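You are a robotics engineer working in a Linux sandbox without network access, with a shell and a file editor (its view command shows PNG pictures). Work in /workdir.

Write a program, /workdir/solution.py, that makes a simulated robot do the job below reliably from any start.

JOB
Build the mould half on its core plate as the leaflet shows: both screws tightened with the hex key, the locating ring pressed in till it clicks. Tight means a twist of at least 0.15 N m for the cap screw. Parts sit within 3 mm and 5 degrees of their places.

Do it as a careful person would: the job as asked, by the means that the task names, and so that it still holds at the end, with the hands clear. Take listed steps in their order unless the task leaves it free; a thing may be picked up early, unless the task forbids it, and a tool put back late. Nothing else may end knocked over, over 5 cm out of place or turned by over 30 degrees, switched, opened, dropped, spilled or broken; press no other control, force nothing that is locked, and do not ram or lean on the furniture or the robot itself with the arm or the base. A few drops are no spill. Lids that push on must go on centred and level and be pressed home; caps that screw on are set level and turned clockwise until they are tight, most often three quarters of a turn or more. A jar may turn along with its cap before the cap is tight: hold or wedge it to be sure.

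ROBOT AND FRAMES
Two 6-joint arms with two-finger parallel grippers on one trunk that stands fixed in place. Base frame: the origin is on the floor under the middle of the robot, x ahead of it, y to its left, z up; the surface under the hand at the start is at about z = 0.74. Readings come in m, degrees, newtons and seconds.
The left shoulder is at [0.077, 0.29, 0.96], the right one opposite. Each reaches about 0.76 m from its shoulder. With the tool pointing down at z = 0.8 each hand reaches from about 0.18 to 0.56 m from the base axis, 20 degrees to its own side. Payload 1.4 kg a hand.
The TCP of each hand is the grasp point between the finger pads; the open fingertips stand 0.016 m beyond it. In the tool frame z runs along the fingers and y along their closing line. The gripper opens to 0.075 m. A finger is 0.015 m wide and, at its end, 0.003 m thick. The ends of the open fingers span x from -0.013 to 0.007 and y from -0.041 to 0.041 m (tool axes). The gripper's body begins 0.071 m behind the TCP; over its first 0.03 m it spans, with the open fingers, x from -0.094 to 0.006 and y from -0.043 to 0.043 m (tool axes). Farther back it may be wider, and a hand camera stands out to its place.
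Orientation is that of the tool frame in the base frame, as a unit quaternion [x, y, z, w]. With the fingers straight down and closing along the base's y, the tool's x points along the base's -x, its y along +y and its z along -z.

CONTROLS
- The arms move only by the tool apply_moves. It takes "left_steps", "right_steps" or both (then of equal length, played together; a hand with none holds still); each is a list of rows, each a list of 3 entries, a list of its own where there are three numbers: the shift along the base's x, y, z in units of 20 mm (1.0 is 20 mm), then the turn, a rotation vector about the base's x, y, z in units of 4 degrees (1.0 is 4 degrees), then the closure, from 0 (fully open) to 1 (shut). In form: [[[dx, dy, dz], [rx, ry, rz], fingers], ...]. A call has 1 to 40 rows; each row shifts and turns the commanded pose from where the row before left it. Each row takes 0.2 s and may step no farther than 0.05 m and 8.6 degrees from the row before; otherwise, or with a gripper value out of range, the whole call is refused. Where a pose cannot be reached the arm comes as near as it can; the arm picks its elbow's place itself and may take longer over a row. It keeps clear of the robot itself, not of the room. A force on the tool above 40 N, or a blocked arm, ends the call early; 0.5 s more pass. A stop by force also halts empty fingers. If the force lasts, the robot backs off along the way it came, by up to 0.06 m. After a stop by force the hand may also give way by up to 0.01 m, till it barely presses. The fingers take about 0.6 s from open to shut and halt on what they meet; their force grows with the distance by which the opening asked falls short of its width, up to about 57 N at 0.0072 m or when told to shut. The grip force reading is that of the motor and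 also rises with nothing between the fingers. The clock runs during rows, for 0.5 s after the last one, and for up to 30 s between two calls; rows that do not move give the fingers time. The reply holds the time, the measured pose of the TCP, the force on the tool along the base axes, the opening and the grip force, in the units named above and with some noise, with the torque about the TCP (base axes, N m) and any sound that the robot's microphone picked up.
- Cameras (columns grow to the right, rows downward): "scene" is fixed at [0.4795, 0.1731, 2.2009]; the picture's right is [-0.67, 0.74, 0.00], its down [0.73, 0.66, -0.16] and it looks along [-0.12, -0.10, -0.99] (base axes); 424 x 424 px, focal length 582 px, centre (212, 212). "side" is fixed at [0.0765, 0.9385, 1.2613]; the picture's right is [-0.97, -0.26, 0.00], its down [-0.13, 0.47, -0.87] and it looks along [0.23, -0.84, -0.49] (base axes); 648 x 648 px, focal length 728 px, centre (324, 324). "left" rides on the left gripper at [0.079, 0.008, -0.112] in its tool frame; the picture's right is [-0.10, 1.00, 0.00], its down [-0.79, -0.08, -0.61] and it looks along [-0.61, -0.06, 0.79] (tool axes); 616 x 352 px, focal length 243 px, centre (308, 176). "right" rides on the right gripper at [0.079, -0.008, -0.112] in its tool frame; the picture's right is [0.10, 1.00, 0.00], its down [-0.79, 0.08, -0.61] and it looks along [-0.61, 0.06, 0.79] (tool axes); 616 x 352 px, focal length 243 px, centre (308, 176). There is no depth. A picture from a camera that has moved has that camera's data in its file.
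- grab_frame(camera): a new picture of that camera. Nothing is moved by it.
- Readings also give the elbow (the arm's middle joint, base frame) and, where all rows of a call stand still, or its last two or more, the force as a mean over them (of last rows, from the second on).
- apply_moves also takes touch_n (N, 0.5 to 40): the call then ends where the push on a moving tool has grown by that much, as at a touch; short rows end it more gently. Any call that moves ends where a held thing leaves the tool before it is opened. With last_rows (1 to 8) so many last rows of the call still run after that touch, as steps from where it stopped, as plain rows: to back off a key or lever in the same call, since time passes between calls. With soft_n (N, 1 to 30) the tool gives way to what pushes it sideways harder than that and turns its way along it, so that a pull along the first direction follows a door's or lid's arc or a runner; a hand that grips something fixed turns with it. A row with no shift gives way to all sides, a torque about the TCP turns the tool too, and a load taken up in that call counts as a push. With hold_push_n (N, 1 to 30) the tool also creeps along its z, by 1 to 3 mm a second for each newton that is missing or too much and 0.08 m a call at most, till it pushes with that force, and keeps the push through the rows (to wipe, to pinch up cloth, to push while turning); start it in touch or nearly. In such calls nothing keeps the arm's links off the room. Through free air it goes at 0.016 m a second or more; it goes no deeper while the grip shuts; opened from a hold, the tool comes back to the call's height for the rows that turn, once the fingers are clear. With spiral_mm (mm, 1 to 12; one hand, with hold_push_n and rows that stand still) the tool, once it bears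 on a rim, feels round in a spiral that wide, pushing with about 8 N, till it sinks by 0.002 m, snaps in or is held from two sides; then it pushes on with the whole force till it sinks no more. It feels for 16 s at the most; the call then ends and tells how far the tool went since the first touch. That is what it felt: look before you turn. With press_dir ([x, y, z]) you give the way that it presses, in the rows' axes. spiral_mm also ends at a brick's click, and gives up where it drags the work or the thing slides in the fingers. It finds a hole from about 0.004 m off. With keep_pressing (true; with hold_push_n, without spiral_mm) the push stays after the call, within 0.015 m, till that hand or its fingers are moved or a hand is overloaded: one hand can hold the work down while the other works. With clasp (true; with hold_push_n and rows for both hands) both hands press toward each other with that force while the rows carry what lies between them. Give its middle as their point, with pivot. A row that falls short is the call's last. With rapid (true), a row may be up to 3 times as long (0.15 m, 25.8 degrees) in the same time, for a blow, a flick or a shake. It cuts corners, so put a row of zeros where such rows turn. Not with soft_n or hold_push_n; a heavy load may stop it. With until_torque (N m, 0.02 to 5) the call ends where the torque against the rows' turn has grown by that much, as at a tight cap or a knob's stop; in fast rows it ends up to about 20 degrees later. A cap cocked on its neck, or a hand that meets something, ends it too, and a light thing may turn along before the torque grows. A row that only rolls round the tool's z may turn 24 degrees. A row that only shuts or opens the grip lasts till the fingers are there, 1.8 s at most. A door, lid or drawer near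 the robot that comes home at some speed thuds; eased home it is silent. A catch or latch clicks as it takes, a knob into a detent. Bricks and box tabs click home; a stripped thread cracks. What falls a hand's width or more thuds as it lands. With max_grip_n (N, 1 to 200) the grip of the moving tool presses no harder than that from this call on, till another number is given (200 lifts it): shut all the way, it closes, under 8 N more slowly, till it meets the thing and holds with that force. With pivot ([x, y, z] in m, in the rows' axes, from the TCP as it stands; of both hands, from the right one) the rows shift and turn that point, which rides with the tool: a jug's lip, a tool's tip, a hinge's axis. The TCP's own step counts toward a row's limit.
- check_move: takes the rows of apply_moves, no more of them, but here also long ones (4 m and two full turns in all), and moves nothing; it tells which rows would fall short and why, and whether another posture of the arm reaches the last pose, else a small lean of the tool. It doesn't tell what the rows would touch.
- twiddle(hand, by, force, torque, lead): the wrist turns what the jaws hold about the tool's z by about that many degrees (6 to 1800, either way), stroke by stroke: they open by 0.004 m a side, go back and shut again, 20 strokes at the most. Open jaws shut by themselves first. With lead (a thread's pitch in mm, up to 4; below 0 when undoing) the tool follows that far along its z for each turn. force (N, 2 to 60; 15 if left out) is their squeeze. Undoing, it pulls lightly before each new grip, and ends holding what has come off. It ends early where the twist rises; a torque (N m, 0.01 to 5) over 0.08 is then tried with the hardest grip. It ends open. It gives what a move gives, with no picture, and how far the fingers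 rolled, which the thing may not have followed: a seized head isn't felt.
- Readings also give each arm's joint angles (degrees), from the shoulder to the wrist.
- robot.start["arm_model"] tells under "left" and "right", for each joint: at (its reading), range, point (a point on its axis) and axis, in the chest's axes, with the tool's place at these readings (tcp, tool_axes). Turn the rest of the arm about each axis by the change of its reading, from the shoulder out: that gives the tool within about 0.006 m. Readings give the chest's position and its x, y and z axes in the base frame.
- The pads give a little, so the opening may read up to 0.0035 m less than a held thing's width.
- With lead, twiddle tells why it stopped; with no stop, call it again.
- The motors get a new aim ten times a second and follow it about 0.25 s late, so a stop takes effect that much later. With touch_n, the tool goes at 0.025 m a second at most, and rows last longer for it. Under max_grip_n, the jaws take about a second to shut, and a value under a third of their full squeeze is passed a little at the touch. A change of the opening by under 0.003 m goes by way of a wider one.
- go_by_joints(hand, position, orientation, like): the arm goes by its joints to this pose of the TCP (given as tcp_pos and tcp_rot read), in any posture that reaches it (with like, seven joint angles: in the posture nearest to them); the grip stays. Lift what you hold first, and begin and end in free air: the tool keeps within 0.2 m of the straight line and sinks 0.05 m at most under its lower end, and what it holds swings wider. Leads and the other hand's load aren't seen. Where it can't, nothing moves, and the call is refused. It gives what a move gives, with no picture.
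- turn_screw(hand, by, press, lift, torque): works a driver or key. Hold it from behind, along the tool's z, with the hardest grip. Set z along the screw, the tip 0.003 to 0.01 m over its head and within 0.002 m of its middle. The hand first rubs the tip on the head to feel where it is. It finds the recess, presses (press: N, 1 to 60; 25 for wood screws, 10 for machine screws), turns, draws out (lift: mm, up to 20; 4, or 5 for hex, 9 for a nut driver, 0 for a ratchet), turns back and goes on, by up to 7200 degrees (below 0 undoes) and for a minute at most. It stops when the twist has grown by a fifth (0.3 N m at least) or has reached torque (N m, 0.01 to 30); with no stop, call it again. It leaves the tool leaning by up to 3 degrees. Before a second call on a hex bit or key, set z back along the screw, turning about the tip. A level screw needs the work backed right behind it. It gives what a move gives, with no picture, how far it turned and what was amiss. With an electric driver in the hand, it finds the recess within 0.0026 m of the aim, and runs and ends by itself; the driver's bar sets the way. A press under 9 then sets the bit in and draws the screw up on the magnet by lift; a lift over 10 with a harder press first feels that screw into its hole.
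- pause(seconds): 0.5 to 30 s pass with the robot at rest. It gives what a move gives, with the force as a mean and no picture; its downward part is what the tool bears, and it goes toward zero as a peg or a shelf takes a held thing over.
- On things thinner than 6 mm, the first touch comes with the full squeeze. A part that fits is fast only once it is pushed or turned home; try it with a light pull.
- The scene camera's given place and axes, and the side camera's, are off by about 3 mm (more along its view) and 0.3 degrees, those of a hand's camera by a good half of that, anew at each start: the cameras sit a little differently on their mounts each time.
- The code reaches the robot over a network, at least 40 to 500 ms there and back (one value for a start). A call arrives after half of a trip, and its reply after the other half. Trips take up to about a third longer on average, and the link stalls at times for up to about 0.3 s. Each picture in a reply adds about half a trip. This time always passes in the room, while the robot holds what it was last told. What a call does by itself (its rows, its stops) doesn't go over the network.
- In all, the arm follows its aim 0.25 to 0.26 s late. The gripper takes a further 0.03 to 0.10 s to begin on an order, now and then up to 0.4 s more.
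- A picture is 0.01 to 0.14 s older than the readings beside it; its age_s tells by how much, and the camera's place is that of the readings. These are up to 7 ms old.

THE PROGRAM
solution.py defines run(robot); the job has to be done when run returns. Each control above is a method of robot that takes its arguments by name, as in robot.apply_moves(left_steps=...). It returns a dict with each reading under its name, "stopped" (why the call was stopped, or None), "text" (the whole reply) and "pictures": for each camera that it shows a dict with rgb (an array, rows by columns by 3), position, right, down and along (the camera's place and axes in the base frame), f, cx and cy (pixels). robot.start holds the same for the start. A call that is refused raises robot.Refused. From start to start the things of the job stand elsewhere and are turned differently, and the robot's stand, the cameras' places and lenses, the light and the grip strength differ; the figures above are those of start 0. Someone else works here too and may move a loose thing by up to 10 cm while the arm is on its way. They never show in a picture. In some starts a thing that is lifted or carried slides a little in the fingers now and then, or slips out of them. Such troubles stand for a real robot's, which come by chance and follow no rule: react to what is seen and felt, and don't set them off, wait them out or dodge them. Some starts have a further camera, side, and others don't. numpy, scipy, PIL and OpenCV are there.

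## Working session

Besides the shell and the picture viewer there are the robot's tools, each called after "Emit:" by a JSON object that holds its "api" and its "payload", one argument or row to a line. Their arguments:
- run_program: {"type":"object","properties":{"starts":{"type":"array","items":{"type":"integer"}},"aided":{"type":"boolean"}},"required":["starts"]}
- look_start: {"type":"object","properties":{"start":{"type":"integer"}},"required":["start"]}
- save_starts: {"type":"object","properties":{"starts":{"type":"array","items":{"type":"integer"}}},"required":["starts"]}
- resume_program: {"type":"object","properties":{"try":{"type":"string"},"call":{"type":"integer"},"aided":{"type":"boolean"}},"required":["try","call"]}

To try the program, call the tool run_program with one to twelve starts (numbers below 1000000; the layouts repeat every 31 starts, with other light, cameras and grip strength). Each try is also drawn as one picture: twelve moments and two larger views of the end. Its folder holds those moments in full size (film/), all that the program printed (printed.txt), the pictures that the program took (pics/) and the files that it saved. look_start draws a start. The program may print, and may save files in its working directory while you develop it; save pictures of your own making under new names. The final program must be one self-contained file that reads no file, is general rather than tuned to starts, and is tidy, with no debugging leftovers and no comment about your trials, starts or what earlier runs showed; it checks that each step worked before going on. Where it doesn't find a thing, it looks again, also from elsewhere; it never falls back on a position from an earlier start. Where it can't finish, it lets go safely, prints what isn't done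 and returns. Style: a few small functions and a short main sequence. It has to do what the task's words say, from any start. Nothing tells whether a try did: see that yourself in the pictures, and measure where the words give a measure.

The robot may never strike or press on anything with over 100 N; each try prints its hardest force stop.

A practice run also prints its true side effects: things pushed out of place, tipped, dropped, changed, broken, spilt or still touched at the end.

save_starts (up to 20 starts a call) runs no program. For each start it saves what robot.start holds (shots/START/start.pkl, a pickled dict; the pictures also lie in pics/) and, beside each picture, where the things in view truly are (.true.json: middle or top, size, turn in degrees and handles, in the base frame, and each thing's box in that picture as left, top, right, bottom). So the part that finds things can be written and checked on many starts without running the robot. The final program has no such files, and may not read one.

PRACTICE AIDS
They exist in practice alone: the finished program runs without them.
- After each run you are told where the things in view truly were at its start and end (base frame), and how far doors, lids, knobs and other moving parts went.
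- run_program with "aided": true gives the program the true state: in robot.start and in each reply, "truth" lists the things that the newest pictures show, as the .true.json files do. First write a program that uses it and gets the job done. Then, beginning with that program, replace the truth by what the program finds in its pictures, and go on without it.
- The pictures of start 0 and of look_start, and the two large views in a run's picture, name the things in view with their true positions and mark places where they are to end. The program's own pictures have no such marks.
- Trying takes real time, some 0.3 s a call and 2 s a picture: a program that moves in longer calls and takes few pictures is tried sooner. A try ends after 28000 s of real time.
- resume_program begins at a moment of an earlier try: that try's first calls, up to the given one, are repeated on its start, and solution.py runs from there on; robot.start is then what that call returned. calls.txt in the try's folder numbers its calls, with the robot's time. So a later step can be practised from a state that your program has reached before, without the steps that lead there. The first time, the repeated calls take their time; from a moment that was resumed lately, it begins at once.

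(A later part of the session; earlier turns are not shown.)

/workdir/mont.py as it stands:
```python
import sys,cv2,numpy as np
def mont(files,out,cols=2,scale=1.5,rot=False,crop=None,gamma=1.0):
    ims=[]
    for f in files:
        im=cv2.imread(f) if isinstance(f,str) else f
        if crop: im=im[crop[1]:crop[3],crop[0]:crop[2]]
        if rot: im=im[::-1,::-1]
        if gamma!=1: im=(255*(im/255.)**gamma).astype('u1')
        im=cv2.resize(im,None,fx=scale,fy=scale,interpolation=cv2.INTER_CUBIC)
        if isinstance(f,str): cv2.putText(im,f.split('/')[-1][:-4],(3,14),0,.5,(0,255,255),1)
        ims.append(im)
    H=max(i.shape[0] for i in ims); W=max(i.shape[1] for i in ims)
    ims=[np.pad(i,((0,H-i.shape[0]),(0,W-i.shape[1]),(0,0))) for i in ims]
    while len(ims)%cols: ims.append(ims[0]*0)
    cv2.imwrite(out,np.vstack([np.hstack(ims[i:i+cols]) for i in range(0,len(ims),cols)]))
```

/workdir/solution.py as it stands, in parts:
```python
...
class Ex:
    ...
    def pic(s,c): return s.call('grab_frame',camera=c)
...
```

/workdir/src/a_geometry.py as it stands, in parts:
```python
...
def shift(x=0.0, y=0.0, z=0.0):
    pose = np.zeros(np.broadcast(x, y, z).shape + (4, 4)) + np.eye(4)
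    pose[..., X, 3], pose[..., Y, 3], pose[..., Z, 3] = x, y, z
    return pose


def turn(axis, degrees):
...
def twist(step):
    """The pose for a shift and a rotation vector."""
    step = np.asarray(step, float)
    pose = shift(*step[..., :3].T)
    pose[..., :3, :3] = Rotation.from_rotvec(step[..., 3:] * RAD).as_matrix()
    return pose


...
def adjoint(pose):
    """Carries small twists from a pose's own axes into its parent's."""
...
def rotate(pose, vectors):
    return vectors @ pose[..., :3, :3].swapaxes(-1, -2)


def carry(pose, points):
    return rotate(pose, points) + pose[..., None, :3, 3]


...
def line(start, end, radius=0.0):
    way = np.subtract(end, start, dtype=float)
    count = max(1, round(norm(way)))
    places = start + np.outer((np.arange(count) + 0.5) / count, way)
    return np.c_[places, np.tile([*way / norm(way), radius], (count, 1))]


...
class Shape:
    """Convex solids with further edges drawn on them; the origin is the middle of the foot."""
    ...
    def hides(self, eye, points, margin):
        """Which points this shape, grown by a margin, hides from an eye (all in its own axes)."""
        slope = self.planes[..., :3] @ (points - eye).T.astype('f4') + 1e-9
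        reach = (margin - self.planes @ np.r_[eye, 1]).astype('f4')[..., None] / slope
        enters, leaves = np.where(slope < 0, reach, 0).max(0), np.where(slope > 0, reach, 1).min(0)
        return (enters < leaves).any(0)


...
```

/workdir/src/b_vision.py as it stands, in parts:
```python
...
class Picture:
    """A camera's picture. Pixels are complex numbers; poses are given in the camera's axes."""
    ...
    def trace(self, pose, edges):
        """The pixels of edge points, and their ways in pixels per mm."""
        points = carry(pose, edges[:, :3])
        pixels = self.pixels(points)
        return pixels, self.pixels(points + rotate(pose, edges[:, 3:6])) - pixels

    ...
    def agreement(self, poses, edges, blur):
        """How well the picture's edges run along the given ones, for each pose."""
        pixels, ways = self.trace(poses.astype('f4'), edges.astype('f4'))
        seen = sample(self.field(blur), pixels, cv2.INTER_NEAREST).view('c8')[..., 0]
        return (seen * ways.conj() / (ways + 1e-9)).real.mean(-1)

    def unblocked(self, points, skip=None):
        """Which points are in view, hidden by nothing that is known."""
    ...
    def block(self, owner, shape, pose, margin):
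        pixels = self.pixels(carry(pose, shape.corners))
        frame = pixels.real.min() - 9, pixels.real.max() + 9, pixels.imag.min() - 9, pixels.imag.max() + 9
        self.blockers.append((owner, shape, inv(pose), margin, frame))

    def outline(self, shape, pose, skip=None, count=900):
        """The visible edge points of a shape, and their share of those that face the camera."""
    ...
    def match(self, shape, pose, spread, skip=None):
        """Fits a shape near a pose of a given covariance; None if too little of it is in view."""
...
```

```bash
cd /workdir && cat > src/c_belief.py <<'E'
# ---------------------------------------------------------------- what is believed

class Belief:
    """The joint covariance of all unknowns."""

    def __init__(self):
        self.unknowns, self.cov = [], np.zeros((0, 0))

    def correct(self, jacobian, spread, step, gain):
        link = self.cov @ jacobian.T @ inv(spread)
        self.cov -= link @ (spread - inv(inv(spread) + gain)) @ link.T
        self.cov = (self.cov + self.cov.T) / 2
        steps = (link @ step).reshape(-1, 6)
        for unknown, numbers, pose in zip(self.unknowns, steps, twist(steps)):
            unknown.nudge(numbers, pose)


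class Unknown:
    """Six estimated numbers."""

    def __init__(self, belief, sigma, value=0.0):
        self.belief, self.value = belief, np.zeros(6) + value
        self.slots = slice(len(belief.cov), len(belief.cov) + 6)
        belief.unknowns.append(self)
        belief.cov = np.pad(belief.cov, (0, 6))
        self.doubt(sigma)

    def doubt(self, sigma, keep=1.0):
        """Keeps so much of what is known and adds new uncertainty."""
        cov, keep = self.belief.cov, np.ones(6) * keep
        self.value *= keep
        cov[self.slots] *= keep[:, None]
        cov[:, self.slots] *= keep
        cov[self.slots, self.slots] += np.diag(np.square(sigma))

    def nudge(self, numbers, _):
        self.value += numbers


class Frame(Unknown):
    """An estimated pose, relative to a parent or to the robot's base frame."""

    def __init__(self, belief, sigma, local=None, parent=None):
        super().__init__(belief, sigma)
        self.local, self.parent = local, parent

    def nudge(self, _, pose):
        if self.local is not None:
            self.local = self.local @ pose

    @property
    def pose(self):
        return self.parent.pose @ self.local if self.parent else self.local

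    def jacobian(self):
        matrix = self.parent.jacobian() if self.parent else np.zeros((6, len(self.belief.cov)))
        matrix[:, self.slots] = adjoint(self.pose)
        return matrix

    def relative_to(self, other):
        """How the unknowns move this frame, in its own axes, against another one."""
        return adjoint(inv(self.pose)) @ (self.jacobian() - (other.jacobian() if other else 0))

    def attach(self, parent):
        """Gives it another parent, where it is."""
        matrix, cov = self.relative_to(parent), self.belief.cov
        cov[self.slots] = matrix @ cov
        cov[:, self.slots] = cov @ matrix.T
        self.local, self.parent = inv(parent.pose) @ self.pose if parent else self.pose, parent

    def put(self, parent, local, sigma):
        self.parent, self.local = parent, local
        self.doubt(sigma, keep=0)


class Thing(Frame):
    """A thing of the job; its local pose is None until it is found."""

    def __init__(self, belief, kind):
        super().__init__(belief, np.ones(6))
        self.kind, self.shape = kind, SHAPES[kind]
        self.built, self.match, self.misses = False, None, 0


# ---------------------------------------------------------------- the arms' geometry

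JOINT_AXES = Z, Y, Y, Y, X, Z
JOINT_STEPS = shift(), shift(20), shift(z=264), shift(-60, 0, 245), shift(z=74), shift()
JOINT_LOW, JOINT_HIGH = np.array([-125, -60, 14, -88, -88, -118]), np.array([125, 118, 170, 88, 88, 118])
WRIST_TO_TCP = shift(44.3, 0, 166.2)
OPENING = 75.0


def links(joints):
    """The poses of the six joints and of the tool, from the shoulder."""
    poses = [np.eye(4)]
    for axis, step, angle in zip(JOINT_AXES, JOINT_STEPS, np.moveaxis(joints, -1, 0)):
        poses.append(poses[-1] @ step @ turn(axis, angle))
    return poses[1:] + [poses[-1] @ WRIST_TO_TCP]


def solve(pose):
    """The joint angles for tool poses given from the shoulder."""
    x, y, z = np.moveaxis((pose @ inv(WRIST_TO_TCP))[..., :3, 3], -1, 0)
    swing = np.arctan2(y, x)
    axes = turn(Z, -swing / RAD) @ pose
    pitch = np.arctan2(axes[..., X, Z], axes[..., Z, Z]) % (2 * np.pi)
    out, up = np.hypot(x, y) - 74 * np.sin(pitch) - 20, z - 74 * np.cos(pitch)
    upper, lower = 264, np.hypot(245, 60)
    bend = np.arccos(np.clip((out ** 2 + up ** 2 - upper ** 2 - lower ** 2) / (2 * upper * lower), -1, 1))
    lean = np.arctan2(out, up) - np.arctan2(lower * np.sin(bend), upper + lower * np.cos(bend))
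    elbow = bend + np.arctan2(60, 245)
    wrist = -np.arcsin(np.clip(axes[..., Y, Z], -1, 1)), np.arctan2(axes[..., Y, X], axes[..., Y, Y])
    return np.stack([swing, lean, elbow, pitch - lean - elbow, *wrist], -1) / RAD


def screws(poses):
    """The twist that a degree of each joint gives."""
    return np.transpose([adjoint(pose)[:, 3 + axis] for pose, axis in zip(poses, JOINT_AXES)])


def weight_torques(joints):
    """The torques of the arm's own weight, in N m."""
    poses = np.array(links(joints)[:6])
    places = poses[:, :3, 3]
    middles = (places + np.r_[places[1:], carry(poses[5], np.array([[0, 0, 140]]))]) / 2
    masses = np.array([0, 1.5, 1.0, 0.47, 0.4, 0.7])
    moments = np.cross([masses[i:] @ (middles[i:] - places[i]) for i in range(6)], [0, 0, -9.81e-3])
    return (moments * poses[range(6), :3, JOINT_AXES]).sum(1)


@functools.lru_cache(maxsize=None)
def gripper_shape(opening):
    """The fingers and the gripper's body in tool axes, with the edges that the hand's camera sees."""
    profile = [(16, -4, 2.7), (13.5, -8, 3.2), (4, -16, 5), (-8, -24, 7.7), (-25, -36, 13.8), (-55, -68, 25.5)]
    solids, marks = [], []
    for side in BOTH:
        rings = [[(x, side * (opening / 2 + y), z) for x, y in ((back, 0), (back, thick), (6, thick), (6, 0))]
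                 for z, back, thick in profile]
        solids += [(np.vstack(rings[:4]), []), (np.vstack(rings[3:]), [])]
        marks += [line(a[2], b[2]) for a, b in zip(rings, rings[1:])]
        rear = [(x, side * (opening / 2 + y), z) for x, y, z in FINGER_REAR]
        marks += [line(a, b) for a, b in zip(rear, rear[1:])]
    solids += [(box(100, max(opening + 52, 90), -101, -55, -44)[0], [])]
    return Shape(solids, marks)


FINGER_REAR = [(0, 0.6, 19), (-8, 1.2, 19), (-18, 2.3, 17), (-40, 2.3, -18)]


class Tool:
    """Where a gripper truly is: the joint readings with their estimated errors."""
    PLAY = np.array([0.11, 0.03, 0.03, 0.06, 0.06, 0.06])

    def __init__(self, belief, side):
        self.shoulder = shift(60, 300 * side, 960)
        self.base = Frame(belief, (2.5, 2.5, 2.5, 0.7, 0.7, 0.1), self.shoulder)
        self.offset = Unknown(belief, (1.2, 0.9, 0.9, 2.2, 2.2, 3))
        self.sag = Unknown(belief, (0.001, 0.03, 0.04, 0.15, 0.2, 0.2), (0, 0.04, 0.09, 0.35, 0.5, 0.3))
        self.play = Unknown(belief, self.PLAY)
        self.joints = self.torques = np.zeros(6)
        self.known = None, None

    def read(self, joints):
        keep = 0.9 * np.exp(-abs(joints - self.joints) / (0.5, 8, 8, 8, 2, 2))
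        self.play.doubt(self.PLAY * np.sqrt(1 - keep ** 2), keep)
        self.joints, self.torques = joints, weight_torques(joints)

    def links(self):
        joints = self.joints + self.offset.value + self.sag.value * self.torques + self.play.value
        if not np.array_equal(joints, self.known[0]):
            self.known = joints, np.array(links(joints))
        return self.base.pose @ self.known[1]

    @property
    def pose(self):
        return self.links()[-1]

    def jacobian(self):
        matrix, twists = self.base.jacobian(), screws(self.links())
        matrix[:, self.offset.slots] = matrix[:, self.play.slots] = twists
        matrix[:, self.sag.slots] = twists * self.torques
        return matrix

    def joints_for(self, poses):
        """The joint readings at which the tool truly has these poses, which lie near each other."""
        joints = solve(inv(self.base.pose) @ poses) - self.offset.value
        return joints - self.sag.value * weight_torques(np.median(joints.reshape(-1, 6), 0))


E
cat > src/d_find.py <<'E'
# ---------------------------------------------------------------- finding things

def on_plane(picture, camera, pixels, height):
    """Where the rays through pixels meet a level, as x + iy."""
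    flat = (pixels - picture.centre) / picture.focal
    rays = rotate(camera, np.c_[flat.real, flat.imag, np.ones(len(flat))])
    length = (height - camera[Z, 3]) / np.minimum(rays[:, Z], -1e-3)
    return complex(*camera[:2, 3]) + length * (rays[:, X] + 1j * rays[:, Y])


def edge_pixels(picture, camera):
    """Pixels on clear edges over the table that no known thing explains, and their directions."""
    field, power = picture.field(1.3).view('c8')[..., 0], picture.tensor[..., 2]
    rows, columns = np.nonzero((abs(field) > 0.45) & (power > 0.7 * cv2.dilate(power, None)))
    pixels = columns + 1j * rows
    spots = on_plane(picture, camera, pixels, TABLE + 5)
    points = carry(inv(camera), np.c_[spots.real, spots.imag, np.full(len(spots), TABLE + 5)])
    keep = (abs(spots - 450) < 850) & (points[:, Z] < 4 * picture.focal) & picture.unblocked(points)
    return pixels[keep], np.exp(0.5j * np.angle(field[rows, columns][keep]))


def guesses(picture, camera, shape, rest, count):
    """The likeliest poses of a shape that rests on the table in a given way."""
    random = np.random.default_rng(0)
    edges = shape.edges[:1500]
    edges = edges[~shape.hides(carry(inv(rest), np.array([[0, 0, 900]]))[0], edges[:, :3], -0.1)]
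    anchors = edges[abs(rotate(rest, edges[:, 3:6])[:, Z]) < 0.15]
    pixels, ways = edge_pixels(picture, camera)
    if len(pixels) < 20:
        return []
    some = random.integers(len(pixels), size=min(40000, len(pixels) * int(1 + shape.size.max() / 12)))
    anchors = anchors[random.integers(len(anchors), size=len(some))]
    places, along = carry(rest, anchors[:, :3]), rotate(rest, anchors[:, 3:6])
    spots = on_plane(picture, camera, pixels[some], TABLE + places[:, Z])
    ahead = on_plane(picture, camera, pixels[some] + ways[some] * random.choice(BOTH, len(some)), TABLE + places[:, Z])
    yaws = np.angle((ahead - spots) / (along[:, X] + 1j * along[:, Y]))
    spots = spots - np.exp(1j * yaws) * (places[:, X] + 1j * places[:, Y])
    for points, keep, jitter, blur in ((12, 5000, 0, 2.0), (48, 150, 4, 2.0), (100, 80, 2, 1.3), (150, 200, 0, 1.0)):
        poses = shift(spots.real, spots.imag, TABLE) @ turn(Z, yaws / RAD) @ rest
        best = np.argsort(-picture.agreement(inv(camera) @ poses, edges[:points], blur))
        if keep < 1000:
            best = best[np.sort(np.unique(np.round(spots[best] / 5), return_index=True)[1])]
        spots, yaws, poses = spots[best[:keep]], yaws[best[:keep]], poses[best[:keep]]
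        if jitter:
            noise = jitter * random.normal(size=(3, 8, len(spots))) * np.sign(np.arange(8))[:, None]
            spots, yaws = (spots + noise[0] + 1j * noise[1]).ravel(), (yaws + noise[2] * 2 / shape.size.max()).ravel()
    apart = ~np.tril(abs(spots[:, None] - spots) < 12, -1).any(1)
    return poses[apart][:count]


E
cat > build.py <<'E'
import sys,glob
src=''.join(open(f).read() for f in sorted(glob.glob('/workdir/src/[a-y]_*.py'))).rstrip()+'\n'
open('/workdir/lib.py','w').write(src)
if len(sys.argv)>1:
    open('/workdir/solution.py','w').write(src+''.join('\n\n'+open(f).read() for f in sys.argv[1:] if f!='final'))
E
python build.py; cat > t7.py <<'E'
from lib import *; import pickle,json,time,sys
from mont import mont
np.set_printoptions(precision=2,suppress=True,linewidth=170)
def draw(pic,items,k=2):
    im=cv2.resize((255*(pic.rgb[...,::-1]/255.)**.8).astype('u1'),None,fx=k,fy=k,interpolation=cv2.INTER_CUBIC)
    for o,sh,M in items:
        E,_=pic.outline(sh,M,o,3000)
        for u in (pic.trace(M,E)[0]+.5+.5j)*k: im[int(u.imag),int(u.real)]=(0,255,0)
    return im
N={'core insert':4,'return spring':2,'spacer block':2}
if __name__=='__main__':
  ims=[]
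  for i in range(31):
    s=pickle.load(open(f'shots/{i}/start.pkl','rb')); tr=json.load(open(f'shots/{i}/pics/000_scene.true.json'))['things']
    t=time.time(); pic=Picture(s['pictures']['scene']); C=pic.told; items=[]; out=''
    for k,sh in list(SHAPES.items())[:3]:
        R=[]
        for M in guesses(pic,C,sh,np.eye(4),4):
            m=pic.match(sh,inv(C)@M,np.diag([5,5,2,.5,.5,2.])**2)
            if m: R.append((m.support*m.share**.3,M@twist(m.step)))
        R.sort(key=lambda r:-r[0]); M=R[0][1]
        out+=f' {k[:4]} {np.array([r[0] for r in R])} {M[:3,3].round()} {np.degrees(np.arctan2(M[1,0],M[0,0])):.0f}'
        pic.block(k,sh,inv(C)@M,3); items.append((k,sh,inv(C)@M))
    print(i,out,'%.1f'%(time.time()-t)); ims.append(draw(pic,items,1))
  mont(ims[:16],'v/a.png',4,1);mont(ims[16:],'v/b.png',4,1)
E
python t7.py
```

```text
0  leaf [0.8  0.79 0.79 0.69] [ 441. -599.  739.] 90 core [0.66 0.41 0.29 0.27] [469.  74. 740.] 95 rack [0.55 0.42 0.39 0.37] [691. 229. 740.] -88 0.3
1  leaf [0.84 0.84 0.82 0.68] [-138.  107.  739.] -0 core [0.89 0.88 0.41 0.32] [469. -11. 740.] -71 rack [0.82 0.8  0.57 0.56] [ 438. -258.  740.] -85 0.3
2  leaf [0.69 0.35 0.34 0.31] [ 563. -194.  740.] 11 core [0.74 0.72 0.71 0.25] [ 431. -140.  740.] 100 rack [0.54 0.39 0.35 0.33] [ 54. 124. 740.] 134 0.3
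3  leaf [0.82 0.65 0.59 0.59] [652.  -3. 739.] -1 core [0.32 0.21 0.18 0.18] [690. 118. 740.] 89 rack [0.41 0.32 0.31 0.3 ] [404. -31. 741.] 137 0.3
4  leaf [0.83 0.63 0.53 0.53] [618.  67. 740.] 2 core [0.69 0.43 0.22 0.21] [414.  19. 740.] -110 rack [0.91 0.43 0.41 0.37] [ 482. -158.  740.] -90 0.3
5  leaf [0.83 0.83 0.77 0.76] [-152.   73.  740.] 0 core [0.81 0.25 0.24 0.23] [404. -15. 740.] -99 rack [0.8  0.8  0.45 0.42] [ 402. -251.  740.] -78 0.3
6  leaf [0.76 0.73 0.65 0.19] [712. 136. 738.] -12 core [0.67 0.38 0.21 0.12] [541. 162. 739.] -12 rack [0.82 0.41 0.39 0.38] [531. -39. 740.] -122 0.3
7  leaf [0.68 0.49 0.48 0.39] [600. -56. 742.] -3 core [0.75 0.49 0.25 0.23] [441. -80. 740.] 8 rack [0.42 0.35 0.33 0.31] [265. 577. 740.] -173 0.3
8  leaf [0.58 0.56 0.49 0.43] [594.  81. 740.] -5 core [0.77 0.29 0.22 0.13] [444. -49. 740.] 3 rack [0.71 0.43 0.38 0.3 ] [ 527. -380.  740.] 94 0.2
9  leaf [0.64 0.41 0.34 0.23] [625. -84. 741.] 1 core [0.79 0.52 0.24 0.17] [444. -36. 740.] 97 rack [0.65 0.35 0.22 0.2 ] [ 537. -353.  741.] 88 0.2
10  leaf [0.84 0.82 0.79 0.77] [ 501. -624.  740.] 90 core [0.81 0.36 0.35 0.32] [562. -33. 740.] -74 rack [0.74 0.5  0.47 0.46] [ 532. -194.  741.] -104 0.3
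11  leaf [0.8  0.66 0.39 0.37] [-146.  -28.  739.] 0 core [0.88 0.46 0.42 0.23] [473.  -5. 740.] -88 rack [0.93 0.93 0.53 0.51] [ 478. -131.  740.] -94 0.3
12  leaf [0.83 0.75 0.75 0.27] [1020.  432.  740.] -180 core [0.62 0.4  0.36 0.32] [502.  68. 740.] 83 rack [0.75 0.74 0.51 0.43] [ 614. -290.  741.] 85 0.3
13  leaf [0.88 0.85 0.83 0.61] [-139.   23.  740.] 0 core [0.74 0.4  0.39 0.35] [393. -24. 740.] 0 rack [0.75 0.74 0.43 0.32] [ 531. -301.  741.] 90 0.3
14  leaf [0.73 0.62 0.29 0.26] [139. 123. 738.] -0 core [0.88 0.88 0.42 0.25] [ 445. -136.  740.] -1 rack [0.68 0.57 0.53 0.48] [ 137. -102.  739.] -90 0.3
15  leaf [0.85 0.85 0.84 0.81] [-141.  -61.  739.] -0 core [0.85 0.38 0.35 0.31] [462. -85. 740.] -85 rack [0.96 0.96 0.43 0.42] [ 572. -433.  740.] 107 0.3
16  leaf [0.64 0.57 0.52 0.26] [ 592. -597.  740.] 133 core [0.79 0.38 0.36 0.26] [ 407. -322.  740.] -45 rack [0.62 0.53 0.5  0.44] [ 189. -599.  740.] 46 0.3
17  leaf [0.84 0.79 0.68 0.4 ] [642. -19. 739.] 9 core [0.69 0.3  0.29 0.27] [440.  47. 740.] 92 rack [0.85 0.51 0.42 0.41] [ 499. -164.  740.] -88 0.2
18  leaf [1. 1. 1. 1.] [976.  -4. 740.] -180 core [0.8  0.38 0.3  0.27] [536.  84. 740.] 99 rack [0.61 0.55 0.53 0.43] [ 529. -147.  740.] -89 0.3
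19  leaf [0.71 0.35 0.33 0.27] [611. -42. 740.] 7 core [0.75 0.29 0.29 0.24] [447. -25. 740.] 162 rack [0.33 0.33 0.28 0.26] [ 171. -574.  740.] -168 0.2
20  leaf [0.65 0.57 0.48 0.47] [668.  49. 739.] 4 core [0.82 0.12 0.12 0.12] [544. -33. 739.] -102 rack [0.54 0.54 0.25 0.17] [ 128. -408.  740.] 90 0.2
21  leaf [0.57 0.5  0.37 0.36] [636. -23. 740.] -4 core [0.87 0.41 0.24 0.21] [491. -60. 741.] 14 rack [0.89 0.88 0.45 0.44] [ 486. -350.  740.] 85 0.2
22  leaf [0.7  0.4  0.34 0.34] [ 611. -140.  741.] -5 core [0.78 0.78 0.45 0.29] [ 396. -135.  741.] 93 rack [0.91 0.9  0.49 0.47] [ 461. -284.  741.] -86 0.2
23  leaf [0.83 0.83 0.79 0.58] [1003.  180.  739.] -180 core [0.76 0.36 0.31 0.29] [561.  62. 740.] -68 rack [0.86 0.43 0.37 0.37] [ 447. -166.  741.] -83 0.3
24  leaf [0.87 0.87 0.81 0.8 ] [ 574. -623.  739.] 90 core [0.66 0.43 0.32 0.29] [519. -42. 741.] -89 rack [0.69 0.44 0.36 0.31] [ 466. -228.  740.] -69 0.3
25  leaf [0.87 0.86 0.81 0.66] [-154.  -18.  740.] -0 core [0.71 0.36 0.31 0.23] [350. -92. 740.] 82 rack [0.64 0.59 0.46 0.33] [ 439. -412.  740.] 96 0.3
26  leaf [0.82 0.82 0.79 0.72] [669.  78. 740.] 176 core [0.78 0.32 0.29 0.18] [500.  14. 740.] -176 rack [0.78 0.47 0.46 0.41] [ 512. -260.  740.] -69 0.2
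27  leaf [0.86 0.85 0.84 0.74] [-145.   14.  740.] -0 core [0.89 0.49 0.33 0.29] [ 448. -115.  741.] 89 rack [0.93 0.8  0.54 0.43] [ 483. -239.  741.] -96 0.3
28  leaf [0.91 0.91 0.89 0.87] [526. 725. 739.] -90 core [0.73 0.35 0.3  0.23] [465.  60. 740.] -109 rack [0.9  0.34 0.33 0.25] [498. -75. 740.] -97 0.2
29  leaf [0.83 0.59 0.56 0.53] [723. -38. 742.] -3 core [0.15 0.13 0.13 0.1 ] [ 790. -698.  740.] -8 rack [0.57 0.56 0.29 0.26] [299.  82. 740.] -90 0.2
30  leaf [0.69 0.69 0.6  0.47] [ 592. -185.  740.] -0 core [0.72 0.39 0.38 0.38] [461. -99. 740.] 96 rack [0.89 0.88 0.43 0.39] [ 469. -270.  740.] -86 0.2
```

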